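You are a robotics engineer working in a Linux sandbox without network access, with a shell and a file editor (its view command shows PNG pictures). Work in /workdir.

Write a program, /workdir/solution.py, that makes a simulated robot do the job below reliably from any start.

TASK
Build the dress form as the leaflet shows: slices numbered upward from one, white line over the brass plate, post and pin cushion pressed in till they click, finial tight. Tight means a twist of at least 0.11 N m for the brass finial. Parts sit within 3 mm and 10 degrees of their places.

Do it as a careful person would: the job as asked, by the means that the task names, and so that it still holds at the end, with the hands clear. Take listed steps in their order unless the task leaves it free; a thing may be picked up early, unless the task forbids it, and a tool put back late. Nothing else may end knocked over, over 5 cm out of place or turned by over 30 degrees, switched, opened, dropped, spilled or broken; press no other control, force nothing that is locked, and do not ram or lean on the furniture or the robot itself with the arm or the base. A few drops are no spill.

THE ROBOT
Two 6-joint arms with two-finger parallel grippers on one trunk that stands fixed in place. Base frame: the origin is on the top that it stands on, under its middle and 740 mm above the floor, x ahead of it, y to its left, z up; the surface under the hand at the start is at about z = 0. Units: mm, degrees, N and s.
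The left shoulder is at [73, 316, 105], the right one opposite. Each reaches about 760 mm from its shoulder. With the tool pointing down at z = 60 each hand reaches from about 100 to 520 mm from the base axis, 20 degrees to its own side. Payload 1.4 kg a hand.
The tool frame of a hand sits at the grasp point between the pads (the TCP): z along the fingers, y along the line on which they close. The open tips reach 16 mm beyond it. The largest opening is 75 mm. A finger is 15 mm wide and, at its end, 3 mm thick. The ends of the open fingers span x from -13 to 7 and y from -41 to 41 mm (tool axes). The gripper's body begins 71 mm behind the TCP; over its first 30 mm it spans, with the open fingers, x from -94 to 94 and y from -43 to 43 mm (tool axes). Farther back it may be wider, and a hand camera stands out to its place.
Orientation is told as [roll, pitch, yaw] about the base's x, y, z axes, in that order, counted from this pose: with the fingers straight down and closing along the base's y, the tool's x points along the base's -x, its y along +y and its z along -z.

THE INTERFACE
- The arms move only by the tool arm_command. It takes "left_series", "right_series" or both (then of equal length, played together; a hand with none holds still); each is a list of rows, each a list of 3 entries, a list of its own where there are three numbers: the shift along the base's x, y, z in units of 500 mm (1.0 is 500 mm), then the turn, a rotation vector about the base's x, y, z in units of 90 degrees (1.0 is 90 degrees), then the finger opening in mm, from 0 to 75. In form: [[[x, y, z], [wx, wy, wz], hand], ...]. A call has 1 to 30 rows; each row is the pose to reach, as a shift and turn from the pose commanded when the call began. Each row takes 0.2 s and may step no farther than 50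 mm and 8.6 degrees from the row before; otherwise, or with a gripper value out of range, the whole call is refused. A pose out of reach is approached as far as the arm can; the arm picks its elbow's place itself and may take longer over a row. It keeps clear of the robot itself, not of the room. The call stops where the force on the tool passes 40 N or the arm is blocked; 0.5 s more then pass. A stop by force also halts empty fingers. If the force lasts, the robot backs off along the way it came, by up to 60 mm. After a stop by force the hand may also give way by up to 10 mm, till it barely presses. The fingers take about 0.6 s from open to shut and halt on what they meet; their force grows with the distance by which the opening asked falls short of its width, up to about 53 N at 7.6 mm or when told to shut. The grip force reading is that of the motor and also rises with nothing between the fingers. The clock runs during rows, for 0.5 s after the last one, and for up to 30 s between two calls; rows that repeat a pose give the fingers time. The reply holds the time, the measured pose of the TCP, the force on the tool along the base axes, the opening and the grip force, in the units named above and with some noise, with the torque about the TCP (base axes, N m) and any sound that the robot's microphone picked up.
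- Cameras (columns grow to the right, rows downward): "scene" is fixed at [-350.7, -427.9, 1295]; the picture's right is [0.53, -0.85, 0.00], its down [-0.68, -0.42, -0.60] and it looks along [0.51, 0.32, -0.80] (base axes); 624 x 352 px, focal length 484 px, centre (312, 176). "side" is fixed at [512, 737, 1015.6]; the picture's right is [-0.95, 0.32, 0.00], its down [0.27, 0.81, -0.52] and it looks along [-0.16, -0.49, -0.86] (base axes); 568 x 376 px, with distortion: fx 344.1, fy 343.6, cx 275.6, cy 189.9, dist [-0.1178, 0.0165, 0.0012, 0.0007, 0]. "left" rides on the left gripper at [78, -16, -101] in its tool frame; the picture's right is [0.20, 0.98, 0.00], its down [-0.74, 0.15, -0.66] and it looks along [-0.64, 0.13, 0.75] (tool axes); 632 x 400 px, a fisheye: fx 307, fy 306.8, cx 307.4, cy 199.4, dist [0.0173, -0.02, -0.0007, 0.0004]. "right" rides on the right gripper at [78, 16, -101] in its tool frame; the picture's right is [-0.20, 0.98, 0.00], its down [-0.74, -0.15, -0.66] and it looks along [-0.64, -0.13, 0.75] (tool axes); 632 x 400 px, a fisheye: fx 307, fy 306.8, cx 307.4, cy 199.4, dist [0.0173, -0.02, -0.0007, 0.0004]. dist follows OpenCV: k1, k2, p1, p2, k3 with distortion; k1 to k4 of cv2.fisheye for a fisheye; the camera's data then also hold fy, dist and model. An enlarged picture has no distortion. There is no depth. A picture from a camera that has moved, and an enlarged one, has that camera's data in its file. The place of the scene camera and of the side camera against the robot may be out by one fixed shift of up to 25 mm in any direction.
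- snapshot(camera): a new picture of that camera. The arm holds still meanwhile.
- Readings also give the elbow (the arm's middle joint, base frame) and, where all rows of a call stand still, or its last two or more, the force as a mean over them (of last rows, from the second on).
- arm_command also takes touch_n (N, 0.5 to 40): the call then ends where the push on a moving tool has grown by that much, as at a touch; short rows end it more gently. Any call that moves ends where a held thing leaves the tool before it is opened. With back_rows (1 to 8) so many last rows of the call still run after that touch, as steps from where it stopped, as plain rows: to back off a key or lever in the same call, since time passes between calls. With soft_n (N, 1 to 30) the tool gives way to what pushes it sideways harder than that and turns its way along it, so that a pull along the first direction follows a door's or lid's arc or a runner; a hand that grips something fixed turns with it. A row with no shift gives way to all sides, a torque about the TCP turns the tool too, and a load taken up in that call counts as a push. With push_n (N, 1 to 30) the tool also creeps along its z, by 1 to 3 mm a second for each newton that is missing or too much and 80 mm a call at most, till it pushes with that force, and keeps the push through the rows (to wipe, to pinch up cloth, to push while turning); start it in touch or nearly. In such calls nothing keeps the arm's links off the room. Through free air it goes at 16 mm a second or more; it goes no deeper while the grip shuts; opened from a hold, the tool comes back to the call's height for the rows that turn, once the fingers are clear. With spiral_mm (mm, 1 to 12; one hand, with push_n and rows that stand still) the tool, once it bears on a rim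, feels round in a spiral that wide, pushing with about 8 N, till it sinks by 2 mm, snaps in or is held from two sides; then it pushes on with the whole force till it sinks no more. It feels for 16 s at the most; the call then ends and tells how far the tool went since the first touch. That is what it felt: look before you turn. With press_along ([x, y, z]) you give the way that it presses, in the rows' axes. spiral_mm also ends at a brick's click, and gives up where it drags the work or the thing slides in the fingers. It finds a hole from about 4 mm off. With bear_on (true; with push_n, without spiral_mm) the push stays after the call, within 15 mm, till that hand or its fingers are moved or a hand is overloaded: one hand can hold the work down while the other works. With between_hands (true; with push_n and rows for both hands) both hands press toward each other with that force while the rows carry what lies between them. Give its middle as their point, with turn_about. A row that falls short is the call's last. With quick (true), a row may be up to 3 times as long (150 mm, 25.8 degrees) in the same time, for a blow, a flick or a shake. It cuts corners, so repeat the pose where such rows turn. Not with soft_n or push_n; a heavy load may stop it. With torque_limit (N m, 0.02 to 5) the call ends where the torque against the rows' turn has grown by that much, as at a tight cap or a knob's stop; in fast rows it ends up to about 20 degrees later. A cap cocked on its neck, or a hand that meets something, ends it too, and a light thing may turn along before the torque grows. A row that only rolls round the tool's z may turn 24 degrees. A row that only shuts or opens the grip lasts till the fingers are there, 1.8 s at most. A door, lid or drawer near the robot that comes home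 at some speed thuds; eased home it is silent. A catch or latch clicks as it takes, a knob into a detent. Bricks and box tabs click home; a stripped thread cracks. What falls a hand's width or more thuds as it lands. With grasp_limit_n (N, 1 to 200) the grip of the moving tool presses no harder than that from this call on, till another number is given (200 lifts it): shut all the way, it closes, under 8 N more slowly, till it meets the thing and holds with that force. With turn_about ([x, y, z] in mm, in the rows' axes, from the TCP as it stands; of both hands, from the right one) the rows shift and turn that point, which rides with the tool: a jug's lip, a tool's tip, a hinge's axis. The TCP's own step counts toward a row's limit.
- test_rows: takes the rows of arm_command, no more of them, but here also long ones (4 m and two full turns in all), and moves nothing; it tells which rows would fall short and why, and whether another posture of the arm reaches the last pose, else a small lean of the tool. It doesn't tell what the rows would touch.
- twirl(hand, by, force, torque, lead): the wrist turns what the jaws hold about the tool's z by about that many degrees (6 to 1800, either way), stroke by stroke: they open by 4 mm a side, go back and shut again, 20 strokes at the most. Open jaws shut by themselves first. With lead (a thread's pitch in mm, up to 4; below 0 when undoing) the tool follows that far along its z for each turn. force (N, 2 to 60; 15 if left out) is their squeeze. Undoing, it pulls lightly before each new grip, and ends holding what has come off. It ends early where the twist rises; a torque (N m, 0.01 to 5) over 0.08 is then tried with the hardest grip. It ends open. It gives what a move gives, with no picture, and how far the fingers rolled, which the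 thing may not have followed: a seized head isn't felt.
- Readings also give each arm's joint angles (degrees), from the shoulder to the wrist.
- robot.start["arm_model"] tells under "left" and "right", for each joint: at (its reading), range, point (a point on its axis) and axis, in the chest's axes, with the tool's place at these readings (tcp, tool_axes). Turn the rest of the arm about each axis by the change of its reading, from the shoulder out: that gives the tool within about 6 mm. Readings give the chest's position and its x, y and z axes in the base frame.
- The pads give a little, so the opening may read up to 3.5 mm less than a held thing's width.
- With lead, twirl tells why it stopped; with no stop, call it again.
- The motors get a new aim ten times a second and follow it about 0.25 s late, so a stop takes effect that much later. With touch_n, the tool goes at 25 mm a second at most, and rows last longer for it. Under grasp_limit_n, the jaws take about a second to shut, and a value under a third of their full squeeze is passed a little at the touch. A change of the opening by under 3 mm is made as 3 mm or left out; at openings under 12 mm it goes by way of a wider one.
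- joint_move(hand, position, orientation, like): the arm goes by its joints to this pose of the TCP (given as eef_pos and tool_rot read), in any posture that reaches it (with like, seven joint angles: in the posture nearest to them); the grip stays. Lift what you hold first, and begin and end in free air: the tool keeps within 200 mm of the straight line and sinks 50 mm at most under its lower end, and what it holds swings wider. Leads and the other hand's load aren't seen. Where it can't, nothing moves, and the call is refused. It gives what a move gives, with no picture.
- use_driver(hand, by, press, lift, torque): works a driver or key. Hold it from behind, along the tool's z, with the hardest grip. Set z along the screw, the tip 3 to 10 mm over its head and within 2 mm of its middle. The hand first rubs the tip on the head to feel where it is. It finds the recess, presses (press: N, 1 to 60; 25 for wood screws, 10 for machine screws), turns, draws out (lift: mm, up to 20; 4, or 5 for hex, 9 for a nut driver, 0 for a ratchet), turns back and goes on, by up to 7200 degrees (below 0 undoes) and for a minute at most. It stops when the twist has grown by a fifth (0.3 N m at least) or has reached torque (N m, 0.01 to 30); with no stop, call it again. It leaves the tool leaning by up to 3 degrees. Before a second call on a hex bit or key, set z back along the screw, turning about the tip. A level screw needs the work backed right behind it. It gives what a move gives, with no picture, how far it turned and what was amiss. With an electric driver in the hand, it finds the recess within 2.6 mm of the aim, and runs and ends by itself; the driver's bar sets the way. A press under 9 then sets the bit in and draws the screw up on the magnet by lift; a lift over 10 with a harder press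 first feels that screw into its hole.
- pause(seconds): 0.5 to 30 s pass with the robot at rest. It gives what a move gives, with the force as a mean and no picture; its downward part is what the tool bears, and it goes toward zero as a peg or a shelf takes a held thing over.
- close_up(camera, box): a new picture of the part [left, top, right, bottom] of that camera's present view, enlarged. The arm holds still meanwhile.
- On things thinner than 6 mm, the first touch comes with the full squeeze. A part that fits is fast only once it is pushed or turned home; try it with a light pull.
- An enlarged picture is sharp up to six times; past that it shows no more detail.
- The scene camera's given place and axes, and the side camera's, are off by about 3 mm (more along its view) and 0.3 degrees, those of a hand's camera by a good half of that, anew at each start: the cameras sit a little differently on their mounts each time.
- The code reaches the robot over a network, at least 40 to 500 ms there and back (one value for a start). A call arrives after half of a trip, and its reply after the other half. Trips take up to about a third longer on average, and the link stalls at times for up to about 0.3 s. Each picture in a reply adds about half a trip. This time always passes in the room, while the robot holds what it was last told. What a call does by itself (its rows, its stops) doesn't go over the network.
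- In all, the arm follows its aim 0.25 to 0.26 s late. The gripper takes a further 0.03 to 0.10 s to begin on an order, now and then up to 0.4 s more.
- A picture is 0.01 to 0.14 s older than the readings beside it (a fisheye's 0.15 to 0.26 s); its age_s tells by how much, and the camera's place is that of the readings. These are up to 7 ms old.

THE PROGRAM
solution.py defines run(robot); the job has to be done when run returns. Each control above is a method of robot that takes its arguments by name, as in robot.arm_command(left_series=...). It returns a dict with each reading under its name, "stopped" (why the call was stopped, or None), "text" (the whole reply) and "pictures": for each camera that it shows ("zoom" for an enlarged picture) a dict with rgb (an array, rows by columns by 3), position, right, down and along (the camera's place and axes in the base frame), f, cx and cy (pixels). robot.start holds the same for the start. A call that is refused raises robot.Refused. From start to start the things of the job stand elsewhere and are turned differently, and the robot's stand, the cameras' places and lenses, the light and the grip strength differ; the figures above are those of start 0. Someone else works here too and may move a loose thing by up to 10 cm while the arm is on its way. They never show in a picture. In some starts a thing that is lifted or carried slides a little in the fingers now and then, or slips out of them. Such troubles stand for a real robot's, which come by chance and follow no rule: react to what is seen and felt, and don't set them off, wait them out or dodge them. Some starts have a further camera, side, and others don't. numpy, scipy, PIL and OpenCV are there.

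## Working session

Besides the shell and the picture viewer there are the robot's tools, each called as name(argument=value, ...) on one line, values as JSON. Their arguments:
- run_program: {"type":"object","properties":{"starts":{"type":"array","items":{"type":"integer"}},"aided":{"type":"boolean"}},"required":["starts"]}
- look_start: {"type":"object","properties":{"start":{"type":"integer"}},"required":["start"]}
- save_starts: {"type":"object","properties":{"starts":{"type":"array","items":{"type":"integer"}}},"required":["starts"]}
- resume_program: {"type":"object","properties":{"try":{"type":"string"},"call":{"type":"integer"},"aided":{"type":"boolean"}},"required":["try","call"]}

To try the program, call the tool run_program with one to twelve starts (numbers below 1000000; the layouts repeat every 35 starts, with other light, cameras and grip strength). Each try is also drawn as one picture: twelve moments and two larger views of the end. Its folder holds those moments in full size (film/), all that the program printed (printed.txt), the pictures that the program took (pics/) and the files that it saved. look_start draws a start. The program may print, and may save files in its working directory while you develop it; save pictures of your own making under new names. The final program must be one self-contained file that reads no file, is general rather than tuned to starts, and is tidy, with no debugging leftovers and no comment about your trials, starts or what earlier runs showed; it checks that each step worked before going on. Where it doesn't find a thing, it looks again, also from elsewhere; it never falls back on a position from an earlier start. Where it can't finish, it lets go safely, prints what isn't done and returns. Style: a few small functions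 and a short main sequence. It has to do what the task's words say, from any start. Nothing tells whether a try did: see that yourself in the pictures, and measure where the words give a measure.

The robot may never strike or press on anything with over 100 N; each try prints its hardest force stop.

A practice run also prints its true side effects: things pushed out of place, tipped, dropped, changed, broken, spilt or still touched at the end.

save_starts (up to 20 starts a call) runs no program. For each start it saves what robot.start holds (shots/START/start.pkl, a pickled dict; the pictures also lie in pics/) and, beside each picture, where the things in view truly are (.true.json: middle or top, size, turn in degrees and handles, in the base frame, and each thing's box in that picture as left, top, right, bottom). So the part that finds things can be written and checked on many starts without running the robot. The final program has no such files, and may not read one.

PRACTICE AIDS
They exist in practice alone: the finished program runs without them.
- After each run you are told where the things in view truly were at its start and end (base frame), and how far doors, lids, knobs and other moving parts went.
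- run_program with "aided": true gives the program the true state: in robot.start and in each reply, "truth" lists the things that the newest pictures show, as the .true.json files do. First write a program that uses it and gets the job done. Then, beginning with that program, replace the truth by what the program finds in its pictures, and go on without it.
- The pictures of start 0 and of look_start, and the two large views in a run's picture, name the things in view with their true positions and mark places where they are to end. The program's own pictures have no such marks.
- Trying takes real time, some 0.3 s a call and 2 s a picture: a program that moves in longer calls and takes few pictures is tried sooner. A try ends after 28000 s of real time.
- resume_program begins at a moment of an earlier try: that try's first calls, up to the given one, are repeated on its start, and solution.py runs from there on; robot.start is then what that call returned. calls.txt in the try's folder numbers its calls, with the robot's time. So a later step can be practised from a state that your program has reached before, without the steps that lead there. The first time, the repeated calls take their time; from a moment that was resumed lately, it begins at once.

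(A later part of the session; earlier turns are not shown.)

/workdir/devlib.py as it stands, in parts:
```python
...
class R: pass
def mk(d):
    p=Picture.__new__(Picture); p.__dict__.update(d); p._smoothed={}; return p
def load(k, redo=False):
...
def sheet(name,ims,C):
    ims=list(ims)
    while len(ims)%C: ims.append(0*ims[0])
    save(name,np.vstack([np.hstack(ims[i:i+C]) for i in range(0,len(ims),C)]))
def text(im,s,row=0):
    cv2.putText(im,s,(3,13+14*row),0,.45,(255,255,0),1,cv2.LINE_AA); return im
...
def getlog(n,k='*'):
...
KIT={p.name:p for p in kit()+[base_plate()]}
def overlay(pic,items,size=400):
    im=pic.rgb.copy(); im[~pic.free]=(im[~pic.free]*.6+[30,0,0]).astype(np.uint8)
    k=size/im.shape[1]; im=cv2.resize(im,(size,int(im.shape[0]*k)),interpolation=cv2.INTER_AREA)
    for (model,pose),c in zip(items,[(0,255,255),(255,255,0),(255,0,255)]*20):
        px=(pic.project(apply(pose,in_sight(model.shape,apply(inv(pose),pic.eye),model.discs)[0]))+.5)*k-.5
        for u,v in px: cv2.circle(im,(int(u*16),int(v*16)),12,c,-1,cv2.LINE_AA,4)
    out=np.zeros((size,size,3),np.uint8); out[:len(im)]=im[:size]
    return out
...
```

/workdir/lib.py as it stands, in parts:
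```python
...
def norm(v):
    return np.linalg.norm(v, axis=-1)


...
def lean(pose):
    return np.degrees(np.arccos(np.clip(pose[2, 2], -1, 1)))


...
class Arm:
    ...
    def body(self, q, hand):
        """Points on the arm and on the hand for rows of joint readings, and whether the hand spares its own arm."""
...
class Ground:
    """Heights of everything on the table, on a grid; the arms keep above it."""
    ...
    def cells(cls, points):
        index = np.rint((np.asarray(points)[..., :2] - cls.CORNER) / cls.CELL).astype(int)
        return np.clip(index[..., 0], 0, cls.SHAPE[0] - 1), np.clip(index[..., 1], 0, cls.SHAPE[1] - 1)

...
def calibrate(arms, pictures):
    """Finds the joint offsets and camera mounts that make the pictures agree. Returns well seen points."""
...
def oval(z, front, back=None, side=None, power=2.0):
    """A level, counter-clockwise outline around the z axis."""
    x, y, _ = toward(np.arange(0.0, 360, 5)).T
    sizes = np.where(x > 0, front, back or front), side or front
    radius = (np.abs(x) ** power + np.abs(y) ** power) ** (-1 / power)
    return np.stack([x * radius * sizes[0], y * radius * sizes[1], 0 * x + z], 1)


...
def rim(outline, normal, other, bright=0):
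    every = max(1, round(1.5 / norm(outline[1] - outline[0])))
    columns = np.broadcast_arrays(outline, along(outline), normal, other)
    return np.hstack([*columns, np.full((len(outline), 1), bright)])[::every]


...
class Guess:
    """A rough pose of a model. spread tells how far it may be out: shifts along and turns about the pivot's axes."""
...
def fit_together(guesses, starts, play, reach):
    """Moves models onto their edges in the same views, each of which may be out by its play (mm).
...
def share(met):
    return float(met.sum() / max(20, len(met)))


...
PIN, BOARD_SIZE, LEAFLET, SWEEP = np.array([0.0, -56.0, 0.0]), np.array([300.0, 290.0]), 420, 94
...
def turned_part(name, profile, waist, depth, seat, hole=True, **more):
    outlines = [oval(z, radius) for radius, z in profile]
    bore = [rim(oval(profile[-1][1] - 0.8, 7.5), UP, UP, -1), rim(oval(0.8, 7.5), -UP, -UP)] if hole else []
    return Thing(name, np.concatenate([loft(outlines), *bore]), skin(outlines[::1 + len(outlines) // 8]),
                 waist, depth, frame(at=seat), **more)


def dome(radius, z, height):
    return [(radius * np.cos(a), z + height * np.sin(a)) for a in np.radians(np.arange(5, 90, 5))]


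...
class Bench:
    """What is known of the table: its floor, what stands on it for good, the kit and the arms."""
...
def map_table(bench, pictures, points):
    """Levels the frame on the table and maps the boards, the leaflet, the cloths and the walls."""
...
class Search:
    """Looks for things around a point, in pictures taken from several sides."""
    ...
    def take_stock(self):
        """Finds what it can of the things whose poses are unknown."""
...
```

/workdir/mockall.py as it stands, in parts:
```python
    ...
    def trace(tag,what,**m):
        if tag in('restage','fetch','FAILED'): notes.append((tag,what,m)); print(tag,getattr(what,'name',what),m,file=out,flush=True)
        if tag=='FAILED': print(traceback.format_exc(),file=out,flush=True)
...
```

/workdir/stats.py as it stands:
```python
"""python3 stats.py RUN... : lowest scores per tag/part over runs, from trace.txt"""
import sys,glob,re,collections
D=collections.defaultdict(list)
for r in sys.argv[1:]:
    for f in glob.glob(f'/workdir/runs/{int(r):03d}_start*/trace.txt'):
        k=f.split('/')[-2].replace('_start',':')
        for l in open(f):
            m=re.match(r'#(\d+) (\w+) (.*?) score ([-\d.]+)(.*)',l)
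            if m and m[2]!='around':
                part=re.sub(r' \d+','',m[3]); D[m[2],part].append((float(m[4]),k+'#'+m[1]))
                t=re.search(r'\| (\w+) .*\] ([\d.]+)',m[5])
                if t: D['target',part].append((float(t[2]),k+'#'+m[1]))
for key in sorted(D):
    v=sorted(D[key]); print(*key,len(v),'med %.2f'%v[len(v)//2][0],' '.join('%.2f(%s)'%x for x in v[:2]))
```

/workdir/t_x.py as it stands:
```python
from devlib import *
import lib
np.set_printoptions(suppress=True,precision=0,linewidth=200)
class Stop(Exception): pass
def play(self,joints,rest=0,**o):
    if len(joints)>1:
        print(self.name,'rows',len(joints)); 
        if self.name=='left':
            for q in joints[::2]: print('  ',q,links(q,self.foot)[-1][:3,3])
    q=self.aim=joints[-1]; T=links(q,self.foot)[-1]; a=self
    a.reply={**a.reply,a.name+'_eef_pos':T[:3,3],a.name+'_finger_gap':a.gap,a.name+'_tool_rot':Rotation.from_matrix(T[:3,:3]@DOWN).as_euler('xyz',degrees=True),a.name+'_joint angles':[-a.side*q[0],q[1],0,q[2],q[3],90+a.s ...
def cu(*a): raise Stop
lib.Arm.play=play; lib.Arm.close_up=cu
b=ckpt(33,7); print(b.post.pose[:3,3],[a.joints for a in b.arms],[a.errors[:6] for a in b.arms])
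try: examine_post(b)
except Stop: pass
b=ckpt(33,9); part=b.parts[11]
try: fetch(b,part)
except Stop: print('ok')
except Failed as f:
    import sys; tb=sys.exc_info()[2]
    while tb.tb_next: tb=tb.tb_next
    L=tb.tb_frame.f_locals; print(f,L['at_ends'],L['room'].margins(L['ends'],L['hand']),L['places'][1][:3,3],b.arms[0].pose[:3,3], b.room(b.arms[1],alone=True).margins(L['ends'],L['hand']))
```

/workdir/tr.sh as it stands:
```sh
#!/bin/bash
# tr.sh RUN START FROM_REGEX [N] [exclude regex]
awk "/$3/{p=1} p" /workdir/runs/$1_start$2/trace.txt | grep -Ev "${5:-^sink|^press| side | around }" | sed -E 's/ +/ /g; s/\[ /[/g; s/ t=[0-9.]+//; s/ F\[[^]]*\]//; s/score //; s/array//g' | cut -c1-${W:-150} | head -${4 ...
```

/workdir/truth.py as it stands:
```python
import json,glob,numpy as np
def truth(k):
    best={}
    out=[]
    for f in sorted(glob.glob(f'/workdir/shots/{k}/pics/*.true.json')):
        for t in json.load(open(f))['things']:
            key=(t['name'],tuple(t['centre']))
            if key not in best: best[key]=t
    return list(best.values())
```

```bash
cd /workdir && cat >> stats.py <<'E'
import numpy as np
print('-- in-hand moves / leads')
for r in sys.argv[1:]:
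    for f in sorted(glob.glob(f'/workdir/runs/{int(r):03d}_start*/trace.txt')):
        k=f.split('/')[-2].replace('_start',':'); out=[]; leads={}; part=None; sides=[]
        for l in open(f):
            m=re.match(r"== mount .*'part': '(.*?)'",l)
            if m: part=m[1]
            m=re.match(r'#(\d+) (held|side) (.*?) score ([-\d.]+).*moved \[(.*?)\] \[(.*?)\]',l)
            if m:
                d,t=[np.linalg.norm(np.array(m[i].split(),float)) for i in (5,6)]
                if m[2]=='side': sides.append(d)
                elif t>4 or d>4: out.append(f'#{m[1]} {m[3]} {d:.0f}mm {t:.0f}deg')
            m=re.match(r'sink .*depth=([-\d.]+) lead=([\d.]+)',l)
            if m and float(m[2])>max(3,leads.get(part,(0,))[0]) and part not in('pin cushion','finial'): leads[part]=(float(m[2]),float(m[1]))
        print(k,'side off %.0f'%max(sides+[0]),'; '.join(out[:8]),'| leads',leads)
E
python3 stats.py 32 33 | grep -v "^target\|^align" | cut -c1-330
```

```text
base base 44 med 0.79 0.25(032:2#29) 0.32(033:13#271)
ends post 19 med 0.75 0.66(033:13#4) 0.67(033:2#0)
finial finial 117 med 0.75 0.28(033:8#254) 0.30(033:13#270)
held collar 45 med 0.73 0.48(033:18#80) 0.49(033:18#55)
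held finial 23 med 0.86 0.74(032:0#240) 0.76(032:0#246)
held neck 23 med 0.77 0.67(033:8#193) 0.71(032:0#218)
held neck ring 19 med 0.77 0.66(033:13#235) 0.68(033:13#232)
held pin cushion 39 med 0.78 0.46(033:7#8) 0.54(033:7#16)
held post 40 med 0.75 0.56(033:2#18) 0.61(033:13#19)
held slice 334 med 0.89 0.72(033:13#82) 0.74(033:13#194)
held stem 27 med 0.74 0.68(033:13#42) 0.68(033:13#45)
look collar 11 med 0.80 0.38(033:18#81) 0.68(033:13#29)
look finial 6 med 0.69 0.46(033:4#190) 0.66(032:0#237)
look neck 9 med 0.83 0.79(032:0#216) 0.79(033:8#191)
look neck ring 5 med 0.77 0.73(033:2#199) 0.77(032:0#227)
look pin cushion 15 med 0.82 0.54(033:7#7) 0.64(032:16#19)
look post 12 med 0.71 0.60(032:0#20) 0.61(033:4#13)
look slice 169 med 1.11 -0.68(032:0#122) 0.77(033:13#109)
look stem 10 med 0.80 0.65(033:8#52) 0.67(033:8#49)
seat collar 8 med 0.72 0.21(033:18#83) 0.27(033:18#84)
seat neck 5 med 0.75 0.67(033:13#228) 0.73(032:0#226)
seat neck ring 5 med 0.60 0.50(033:13#238) 0.58(033:2#205)
seat slice 73 med 0.80 0.07(032:0#125) 0.08(033:13#200)
seat stem 6 med 0.72 0.62(033:13#48) 0.69(032:0#52)
side collar 27 med 0.39 0.06(033:13#33) 0.09(033:13#36)
side finial 13 med 0.83 0.26(033:13#246) 0.32(033:13#243)
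side neck 9 med 0.70 0.06(033:13#223) 0.10(033:13#226)
side neck ring 9 med 0.57 0.00(033:13#233) 0.00(033:13#236)
side pin cushion 21 med 0.65 0.13(033:7#11) 0.19(033:7#14)
side post 40 med 0.73 0.56(033:2#25) 0.57(033:13#26)
side slice 102 med 0.86 0.62(033:13#128) 0.67(032:0#61)
side stem 11 med 0.81 0.75(032:0#50) 0.76(032:0#47)
top post 8 med 0.77 0.35(032:2#28) 0.42(032:0#31)
-- in-hand moves / leads
032:0 side off 5  | leads {'stem': (3.1, 2.8), 'slice 1': (3.1, -2.9), 'slice 3': (3.4, 16.3), 'slice 8': (15.3, 15.9)}
032:16 side off 0  | leads {}
032:2 side off 3  | leads {}
033:13 side off 8 #110 slice 6 2mm 6deg | leads {}
033:16 side off 0  | leads {}
033:18 side off 7 #55 collar 5mm 13deg; #62 collar 2mm 10deg | leads {'post': (4.2, 1.0), 'collar': (14.0, 14.5)}
033:2 side off 3  | leads {'post': (14.6, 1.0), 'slice 3': (3.2, -2.8), 'slice 6': (3.3, -4.2), 'slice 7': (8.4, 16.0)}
033:4 side off 3 #154 slice 11 1mm 4deg; #191 finial 5mm 1deg | leads {'slice 1': (4.5, 15.5), 'slice 2': (13.8, 16.5), 'slice 3': (3.1, 5.9), 'slice 6': (3.1, 2.4)}
033:7 side off 5 #10 pin cushion 4mm 12deg; #13 pin cushion 4mm 15deg | leads {}
033:8 side off 3  | leads {'post': (10.8, 2.3), 'collar': (3.6, -2.9), 'slice 2': (12.5, 15.7), 'slice 5': (3.8, 7.7)}
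033:9 side off 9 #112 slice 5 4mm 7deg | leads {'post': (12.6, 1.9), 'collar': (3.2, 17.6), 'slice 2': (12.2, 15.9), 'slice 3': (12.3, 16.1)}
```

```bash
cd /workdir && export OMP_NUM_THREADS=1 OPENBLAS_NUM_THREADS=1; cat >> devlib.py <<'E'
_L={}
def log(n,k):
    if (n,k) not in _L: _L.clear(); _L[n,k]=getlog(n,k)
    return _L[n,k]
def shows(items,size=300,C=4):
    ims=[]
    for n,k,i in items:
        t,p,m=log(n,k)[i]; it=[(KIT[m['part']],m['pose'])] if 'pose' in m else []
        ims.append(text(overlay(p,it,size),f"{k}#{i} {t} {m.get('part')} {m.get('score',0):.2f}"))
    sheet('a',ims,C)
E
python3 -c "
from devlib import *
shows([(33,7,7),(33,7,8),(33,7,11),(33,7,16),(33,4,190),(33,13,33),(33,13,233),(33,13,238)],320)"; ./tr.sh 033 7 "mount .*cushion" 16 | cut -c1-130
```

```text
== mount {'part': 'pin cushion', 'cpu': 96}
fetch left [340. 431.9 87.8] gap 49.8 part=pin cushion cost=[3.9 0. ] tilt=50.0
#7 look pin cushion 0.54 at [461.5 783.5 8.8] lean 2 moved [1.6 2.3 0.5] [-0.7 0.3 0. ]
at left [457.8 782.8 25.8] gap 46.9 off=[-0.8 0.5 0.4]
gripped left [457.5 782.1 25.6] gap 34.3 want=36.0
#8 held pin cushion 0.46 at [434. 775.1 56.7] lean 1 moved [0.1 -0.1 0.3] [-0.1 -0.1 0. ]
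#9 held pin cushion 0.62 at [304.6 391.4 48.6] lean 1 moved [0.4 0.1 0.4] [0.1 -0.3 0. ]
#10 held pin cushion 0.58 at [305.4 390.8 30.9] lean 12 moved [2. 0.6 3.8] [5.3 -10.6 0.2]
#12 align pin cushion 0.60 at [305.6 390.9 31. ] lean 12 moved [0.2 0. 0. ] [0.1 -0.2 0. ] | base [348.5 422.6 9.5] 0.78
error left [299.5 388.8 43.3] gap 34.3 error=[3. 0.1 5. ] turn=[4.8 -11.5 0.1]
#13 held pin cushion 0.56 at [300.4 390.3 22.7] lean 15 moved [-2.5 -0.4 -3.1] [-7. 13.6 -0.3]
#15 align pin cushion 0.55 at [300.5 390.4 22.7] lean 15 moved [0.1 0.1 0. ] [0.1 -0.2 -0. ] | base [348.6 421.6 9.1] 0.91
error left [299.2 389.9 39.2] gap 34.3 error=[-2.2 1.1 -2.9] turn=[-5.6 13.9 -0.2]
#16 held pin cushion 0.54 at [303.8 389.4 27.5] lean 1 moved [0.1 0.1 -0.2] [-0. 0.1 -0. ]
#18 align pin cushion 0.52 at [303.9 389.4 27.5] lean 1 moved [0.1 0. 0. ] [-0. -0.1 -0. ] | base [348.4 421.9 9.5] 0.77
error left [298.5 386.7 43.2] gap 34.3 error=[1.3 -0.5 1.4] turn=[0.1 -0.6 -0.1]
```

View /workdir/v/a.png

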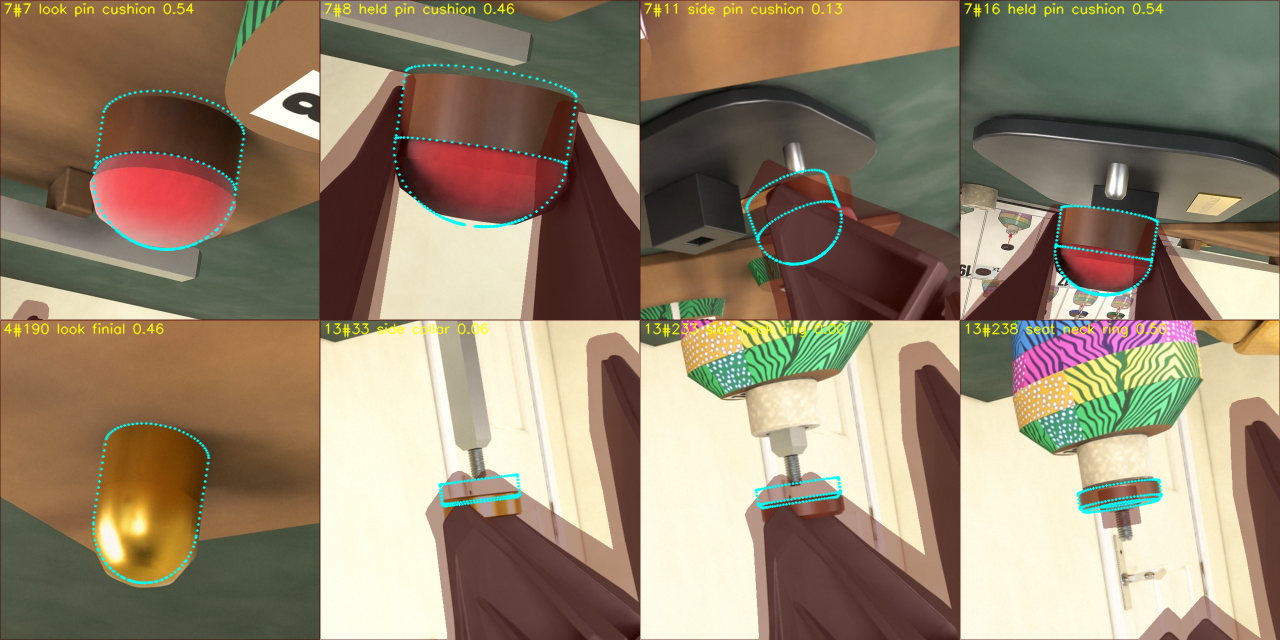

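```bash
cd /workdir && export OMP_NUM_THREADS=1 OPENBLAS_NUM_THREADS=1; cat >> t_x.py <<'E'
    P=L['arm'].body(L['ends'],L['hand'])[0][1]; r,c=Ground.cells(P); bad=P[:,2]<=L['room'].tops[0,r,c]
    print(P[bad][:5],L['room'].tops[0,r,c][bad][:5],L['ends'][1]); Q=b.arms[0].points; print(Q[norm((Q-P[bad][0])[:,:2])<22])
E
python3 t_x.py | tail -12 | cut -c1-170
cat > t_prof.py <<'E'
from devlib import *
import sys
name=sys.argv[1]; data=[]
for k in (2,4,7,8,13,18):
    L=[e for e in getlog(33,k) if e[0] in('look','held','finial') and e[2]['part']==name and lean(e[2]['pose'])<20]
    data+=L[:3]+L[-6:-5]
def model(v):
    if name=='finial': return turned_part(name,[(v[0],0),(v[0],v[1]),*dome(v[2],v[1],v[3])],0,0,PIN,hole=False)
    c=turned_part(name,[(v[0],v[4]),(v[0],v[1]),*dome(v[2],v[1],v[3])],0,0,PIN,hole=False)
    c.shape=np.concatenate([c.shape,rim(oval(v[1],v[0]+.1),oval(0,1),oval(0,1))]); return c
def sc(v,all=False):
    m=model(v); s=[share(fit_together([Guess(m,d['pose'],[p],(3,3,3,2,2,.1))],[d['pose']],[.01],2)[1][0]) for t,p,d in data]
    return np.round(s,2) if all else np.mean(s)
v=np.array([12,17,12,12.5] if name=='finial' else [18,14,18.2,15.6,0]); best=sc(v); print(best,sc(v,1))
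for step in (.8,.4,.4,.2):
    for i in range(1,len(v)):
        for s in (step,-step):
            w=v.copy(); w[i]+=s; b=sc(w)
            if b>best+.001: v,best=w,b; break
print(v,best,sc(v,1))
E
timeout 560 python3 t_prof.py finial > /tmp/f.txt & timeout 560 python3 t_prof.py "pin cushion"; wait; cat /tmp/f.txt
```

```text
 [236. 285. 275.]
 [228. 282. 271.]
 [221. 280. 267.]
 [213. 278. 264.]
 [240. 286. 286.]
 [231. 291. 282.]
 [233. 284. 282.]
 [223. 289. 278.]
 [225. 282. 278.]
 [215. 287. 275.]
 [217. 280. 275.]
 [210. 277. 271.]]
0.7584881101366898 [0.86 0.82 0.73 0.9  0.81 0.83 0.54 0.44 0.67 0.44 0.85 0.82 0.8  0.85 0.79 0.75 0.8  0.88 0.78 0.82]
[18.  14.  18.6 14.2  0. ] 0.8087015244663472 [0.9  0.88 0.81 0.88 0.84 0.86 0.64 0.55 0.71 0.55 0.85 0.87 0.88 0.85 0.8  0.81 0.88 0.84 0.88 0.9 ]
0.8155502848731566 [0.74 0.9  0.85 0.82 0.74 0.96 0.91 0.79 0.77 0.83 0.86 0.72 0.7  0.91 0.84 0.7 ]
[12.  17.2 12.4 12.5] 0.8501310542623024 [0.81 0.94 0.94 0.77 0.83 0.92 0.94 0.8  0.85 0.85 0.94 0.73 0.73 0.91 0.89 0.74]
```

```bash
cd /workdir && export OMP_NUM_THREADS=1 OPENBLAS_NUM_THREADS=1; python3 t_x.py | grep -A6 "^no room" | cut -c1-170; cat > t_mem.py <<'E'
from devlib import *
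import lib, resource, time
rss=lambda: round(resource.getrusage(0).ru_maxrss/1024)
start,ps=pickle.load(open('runs/032_start16/survey2.pkl','rb')); r=R(); r.start=start; b=Bench(r); pics=[mk(d) for d in ps]
lib.trace=lambda *a,**k:0
print(len(pics),rss()); t=time.time()
pts=calibrate(b.arms,pics); print('cal',rss(),time.time()-t)
map_table(b,pics,pts); print('map',rss(),time.time()-t)
s=Search(b,pics,b.centre,560,.34); print('init',rss(),time.time()-t)
s.take_stock(); print('stock',rss(),time.time()-t, sum(v.nbytes for p in pics for v in p._smoothed.values())/1e6)
E
python3 t_mem.py; cat src/d_cal.py
```

```text
no room for the right arm [ 4. -1.] (array([173.,  62.]), array([ 4., -1.])) [328. 177.  86.] [205. 339. 190.] (array([173.,  62.]), array([ 4., 22.]))
[[229. 273. 229.]
 [226. 266. 248.]] [287. 280.] [ 69.  52.  45.  61. -45. -62.]
[[226. 293. 216.]
 [218. 291. 212.]
 [228. 294. 217.]
 [224. 293. 215.]
34 129
cal 208 9.194480657577515
map 535 13.794304847717285
init 700 18.106003284454346
stock 700 57.317954540252686 212.352


# ---------------------------------------------------------------- calibration

def features(picture):
    grey = cv2.cvtColor(picture.rgb, cv2.COLOR_RGB2GRAY)
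    mask = cv2.erode(picture.free.astype(np.uint8), np.ones((11, 11), np.uint8))
    spots, looks = cv2.SIFT_create(1200, contrastThreshold=0.015, enable_precise_upscale=True).detectAndCompute(grey, mask)
    if len(spots) < 8:
        return np.zeros((0, 3)), np.zeros((0, 128), np.float32)
    return picture.rays([spot.pt for spot in spots]), np.sqrt(looks / looks.sum(1, keepdims=True))


def matches(one, other):
    """Index pairs of features that look alike and fit one relative camera pose."""
    if min(len(one[0]), len(other[0])) < 12:
        return []
    alike = one[1] @ other[1].T
    second, best = np.sqrt(np.maximum(0, 2 - 2 * np.partition(alike, -2, 1)[:, -2:])).T
    pairs = np.stack([np.arange(len(alike)), alike.argmax(1)], 1)[best < 0.75 * second]
    if len(pairs) < 12:
        return []
    a, b = one[0][pairs[:, 0]], other[0][pairs[:, 1]]
    _, good = cv2.findEssentialMat(a[:, :2] / a[:, 2:], b[:, :2] / b[:, 2:], np.eye(3), cv2.RANSAC, 0.99, 0.004, 120)
    return pairs[good[:, 0] > 0] if good is not None and good.sum() >= 12 else []


def crossing(eyes, rays):
    """The point nearest to some rays."""
    across = np.eye(3) - rays[:, :, None] * rays[:, None, :]
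    return np.linalg.solve(across.sum(0) + 1e-6 * np.eye(3), np.einsum("nij,nj->i", across, eyes))


def tracks(pictures):
    """Points seen in several pictures, and their sightings as picture index, point index and ray."""
    found = [features(picture) for picture in pictures]
    group = {}
    for i, j in itertools.combinations(range(len(pictures)), 2):
        for a, b in matches(found[i], found[j]):
            joined = group.get((i, a), {(i, a)}) | group.get((j, b), {(j, b)})
            if len({index for index, _ in joined}) == len(joined):
                group.update({member: joined for member in joined})
    points, sightings = [], []
    for members in sorted({tuple(sorted(members)) for members in group.values() if len(members) > 2}):
        eyes = np.array([pictures[i].eye for i, _ in members])
        rays = np.array([pictures[i].pose[:3, :3] @ found[i][0][k] for i, k in members])
        point = crossing(eyes, rays)
        agree = (unit(point - eyes) * rays).sum(1) > np.cos(0.16)
        if agree.sum() > 2 and norm(point - eyes).min() > 90:
            sightings += [(i, len(points), *found[i][0][k]) for (i, k), ok in zip(members, agree) if ok]
            points.append(point)
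    if len(points) < 60:
        raise Failed("too few landmarks to calibrate the arms")
    sightings = np.array(sightings)
    return np.array(points), sightings[:, 0].astype(int), sightings[:, 1].astype(int), sightings[:, 2:]


def camera_slopes(arm, q, errors):
    """A camera's pose and how it shifts and turns with each of the arm's errors."""
    poses = np.array([arm.true_pose(q, e) @ arm.mount(e) for e in np.vstack([errors, errors + 0.01 * np.eye(len(errors))])])
    return poses[0], np.hstack([poses[1:, :3, 3] - poses[0, :3, 3], rotvec(poses[1:] @ inv(poses[0]))]).T / 0.01


def calibrate(arms, pictures):
    """Finds the joint offsets and camera mounts that make the pictures agree. Returns well seen points."""
    points, shot, point, rays = tracks(pictures)
    first = unit(np.cross(rays, [0, 1, 0]))
    sideways = np.stack([first, np.cross(rays, first)], 1) * pictures[0].focal[0]
    owner = [[arm.name for arm in arms].index(picture.hand) for picture in pictures]
    joints = [arms[k].read_joints(p.read_pose @ inv(arms[k].given_mount)) for k, p in zip(owner, pictures)]
    count, size = len(pictures), len(ERROR_SPREAD)
    shared = size * len(arms)
    spread = np.concatenate([np.tile(ERROR_SPREAD, len(arms)), np.full(6 * count, 0.14)])
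    values = np.concatenate([arm.errors for arm in arms] + [np.zeros(6 * count)])
    for step in range(18):
        poses, slopes = np.zeros((count, 4, 4)), np.zeros((count, 6, len(values)))
        for i, k in enumerate(owner):
            errors, play = slice(size * k, size * (k + 1)), slice(shared + 6 * i, shared + 6 * i + 6)
            poses[i], slopes[i, :, errors] = camera_slopes(arms[k], joints[i] + values[play], values[errors])
            slopes[i, :, play] = slopes[i, :, errors][:, OFFSET]
        away = points[point] - poses[shot, :3, 3]
        across = np.einsum("nij,nkj->nik", sideways, poses[shot, :3, :3]) / norm(away)[:, None, None]
        miss = np.einsum("nij,nj->ni", across, away)
        by_point = across - miss[:, :, None] * away[:, None] / norm(away)[:, None, None] ** 2
        by_camera = np.concatenate([-by_point, np.radians(np.cross(by_point, away[:, None]))], 2)
        weight = 4 / (1 + (norm(miss) / max(0.7, 20 * 0.65 ** step)) ** 2)
        camera_step, point_step = bundle_step(by_camera, by_point, miss, weight, shot, point,
                                              slopes.reshape(6 * count, -1), values, spread)
        values, points = values + camera_step, points + point_step
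    for k, arm in enumerate(arms):
        arm.errors = values[size * k:size * (k + 1)]
    for picture, pose, k in zip(pictures, poses, owner):
        picture.pose, picture.mount, picture._free = pose, arms[k].mount(), None
    good = norm(miss) < 1.0
    if min(good[np.array(owner)[shot] == k].sum() for k in range(len(arms))) < 150:
        raise Failed("the pictures do not agree well enough to calibrate the arms")
    firmness = np.zeros((len(points), 3, 3))
    np.add.at(firmness, point[good], np.einsum("nij,nik->njk", by_point, by_point)[good])
    return points[(np.bincount(point[good], minlength=len(points)) > 2) & (np.linalg.eigvalsh(firmness)[:, 0] > 0.02)]


def bundle_step(by_camera, by_point, miss, weight, shot, point, slopes, values, spread):
    """One Gauss-Newton step for the calibration values and the points."""
    cameras, count = len(slopes) // 6, point.max() + 1
    both = np.concatenate([by_camera, by_point], 2)
    square = np.einsum("n,nij,nik->njk", weight, both, both)
    pull = np.einsum("n,nij,ni->nj", weight, both, miss)
    cc, pp, cp = np.zeros((cameras, cameras, 6, 6)), np.zeros((count, 3, 3)), np.zeros((cameras, count, 6, 3))
    c, p = np.zeros((cameras, 6)), np.zeros((count, 3))
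    for total, index, part in ((cc, (shot, shot), square[:, :6, :6]), (pp, point, square[:, 6:, 6:]),
                               (cp, (shot, point), square[:, :6, 6:]), (c, shot, pull[:, :6]), (p, point, pull[:, 6:])):
        np.add.at(total, index, part)
    loose = np.linalg.inv(pp + 1e-5 * np.eye(3))
    cc, coupled, cp = (m.transpose(0, 2, 1, 3).reshape(6 * cameras, -1) for m in (cc, cp @ loose, cp))
    matrix = slopes.T @ (cc - coupled @ cp.T) @ slopes + np.diag(spread ** -2.0)
    step = -np.linalg.solve(matrix, slopes.T @ (c.ravel() - coupled @ p.ravel()) + values / spread ** 2)
    return step, -np.einsum("nij,nj->ni", loose, p + (cp.T @ (slopes @ step)).reshape(-1, 3))


# azimuth, distance and height of the hand; its azimuth against that, tilt and spin
INNER_VIEWS = [(-55, 250, 160, 0, 6, -60), (-50, 350, 150, 0, 8, 90), (-45, 400, 190, 10, 18, 0),
               (-40, 170, 160, 0, 6, 0), (-35, 200, 160, 0, 6, -85), (-25, 350, 150, 0, 10, 0),
               (-20, 280, 290, 10, 40, 0), (-15, 290, 165, -60, 22, -20), (-5, 330, 150, 0, 7, -95),
               (0, 300, 290, -25, 44, 0), (-5, 280, 165, 50, 22, 20), (0, 340, 150, 0, 9, 0), (0, 150, 160, 0, 7, 0)]
OUTER_VIEWS = [(20, 330, 150, 0, 9, 0), (40, 170, 160, 0, 6, 0), (50, 350, 150, 0, 8, 95), (50, 420, 190, 0, 20, 0),
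               (75, 420, 170, 0, 14, 0), (80, 380, 150, 0, 10, -90), (80, 200, 160, 0, 6, 0), (95, 170, 150, 0, 6, 60)]


def view_poses(arm, views):
    return [tool(arm.foot + distance * toward(arm.side * azimuth) + UP * height,
                 arm.side * (azimuth + off), tilt, arm.side * spin)
            for azimuth, distance, height, off, tilt, spin in views]
```

```bash
cd /workdir && ls && wc -l src/*.py
```

```text
__pycache__
ba.py
build.py
data
dev
devlib.py
fitm.py
kin.py
lib.py
meas.py
meas2.py
meas3.py
meas4.py
meas5.py
meas6.py
mock.py
mock2.py
mockall.py
mockdev.py
mont.py
pics
runs
sfm.py
shots
solution.py
src
start0
stats.py
sub.py
t1.py
t2.py
t3.py
t4.py
t5.py
t6.py
t7.py
t8.py
t9.py
t_b.py
t_cov.py
t_f.py
t_fin.py
t_g.py
t_in.py
t_lf.py
t_ls.py
t_ls2.py
t_ls3.py
t_ls4.py
t_m.py
t_m5.py
t_map.py
t_mem.py
t_nip.py
t_o.py
t_post.py
t_prof.py
t_s.py
t_s2.py
t_survey.py
t_tip.py
t_x.py
t_z.py
tr.sh
truth.py
v
   187 src/a_geom.py
   103 src/b_pic.py
   357 src/c_arm.py
   132 src/d_cal.py
   206 src/e_fit.py
   163 src/f_things.py
    82 src/g_bench.py
   115 src/h_table.py
   158 src/h_ufind.py
   120 src/h_view.py
   330 src/i_handle.py
   454 src/j_job.py
    66 src/k_main.py
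  2473 total
```

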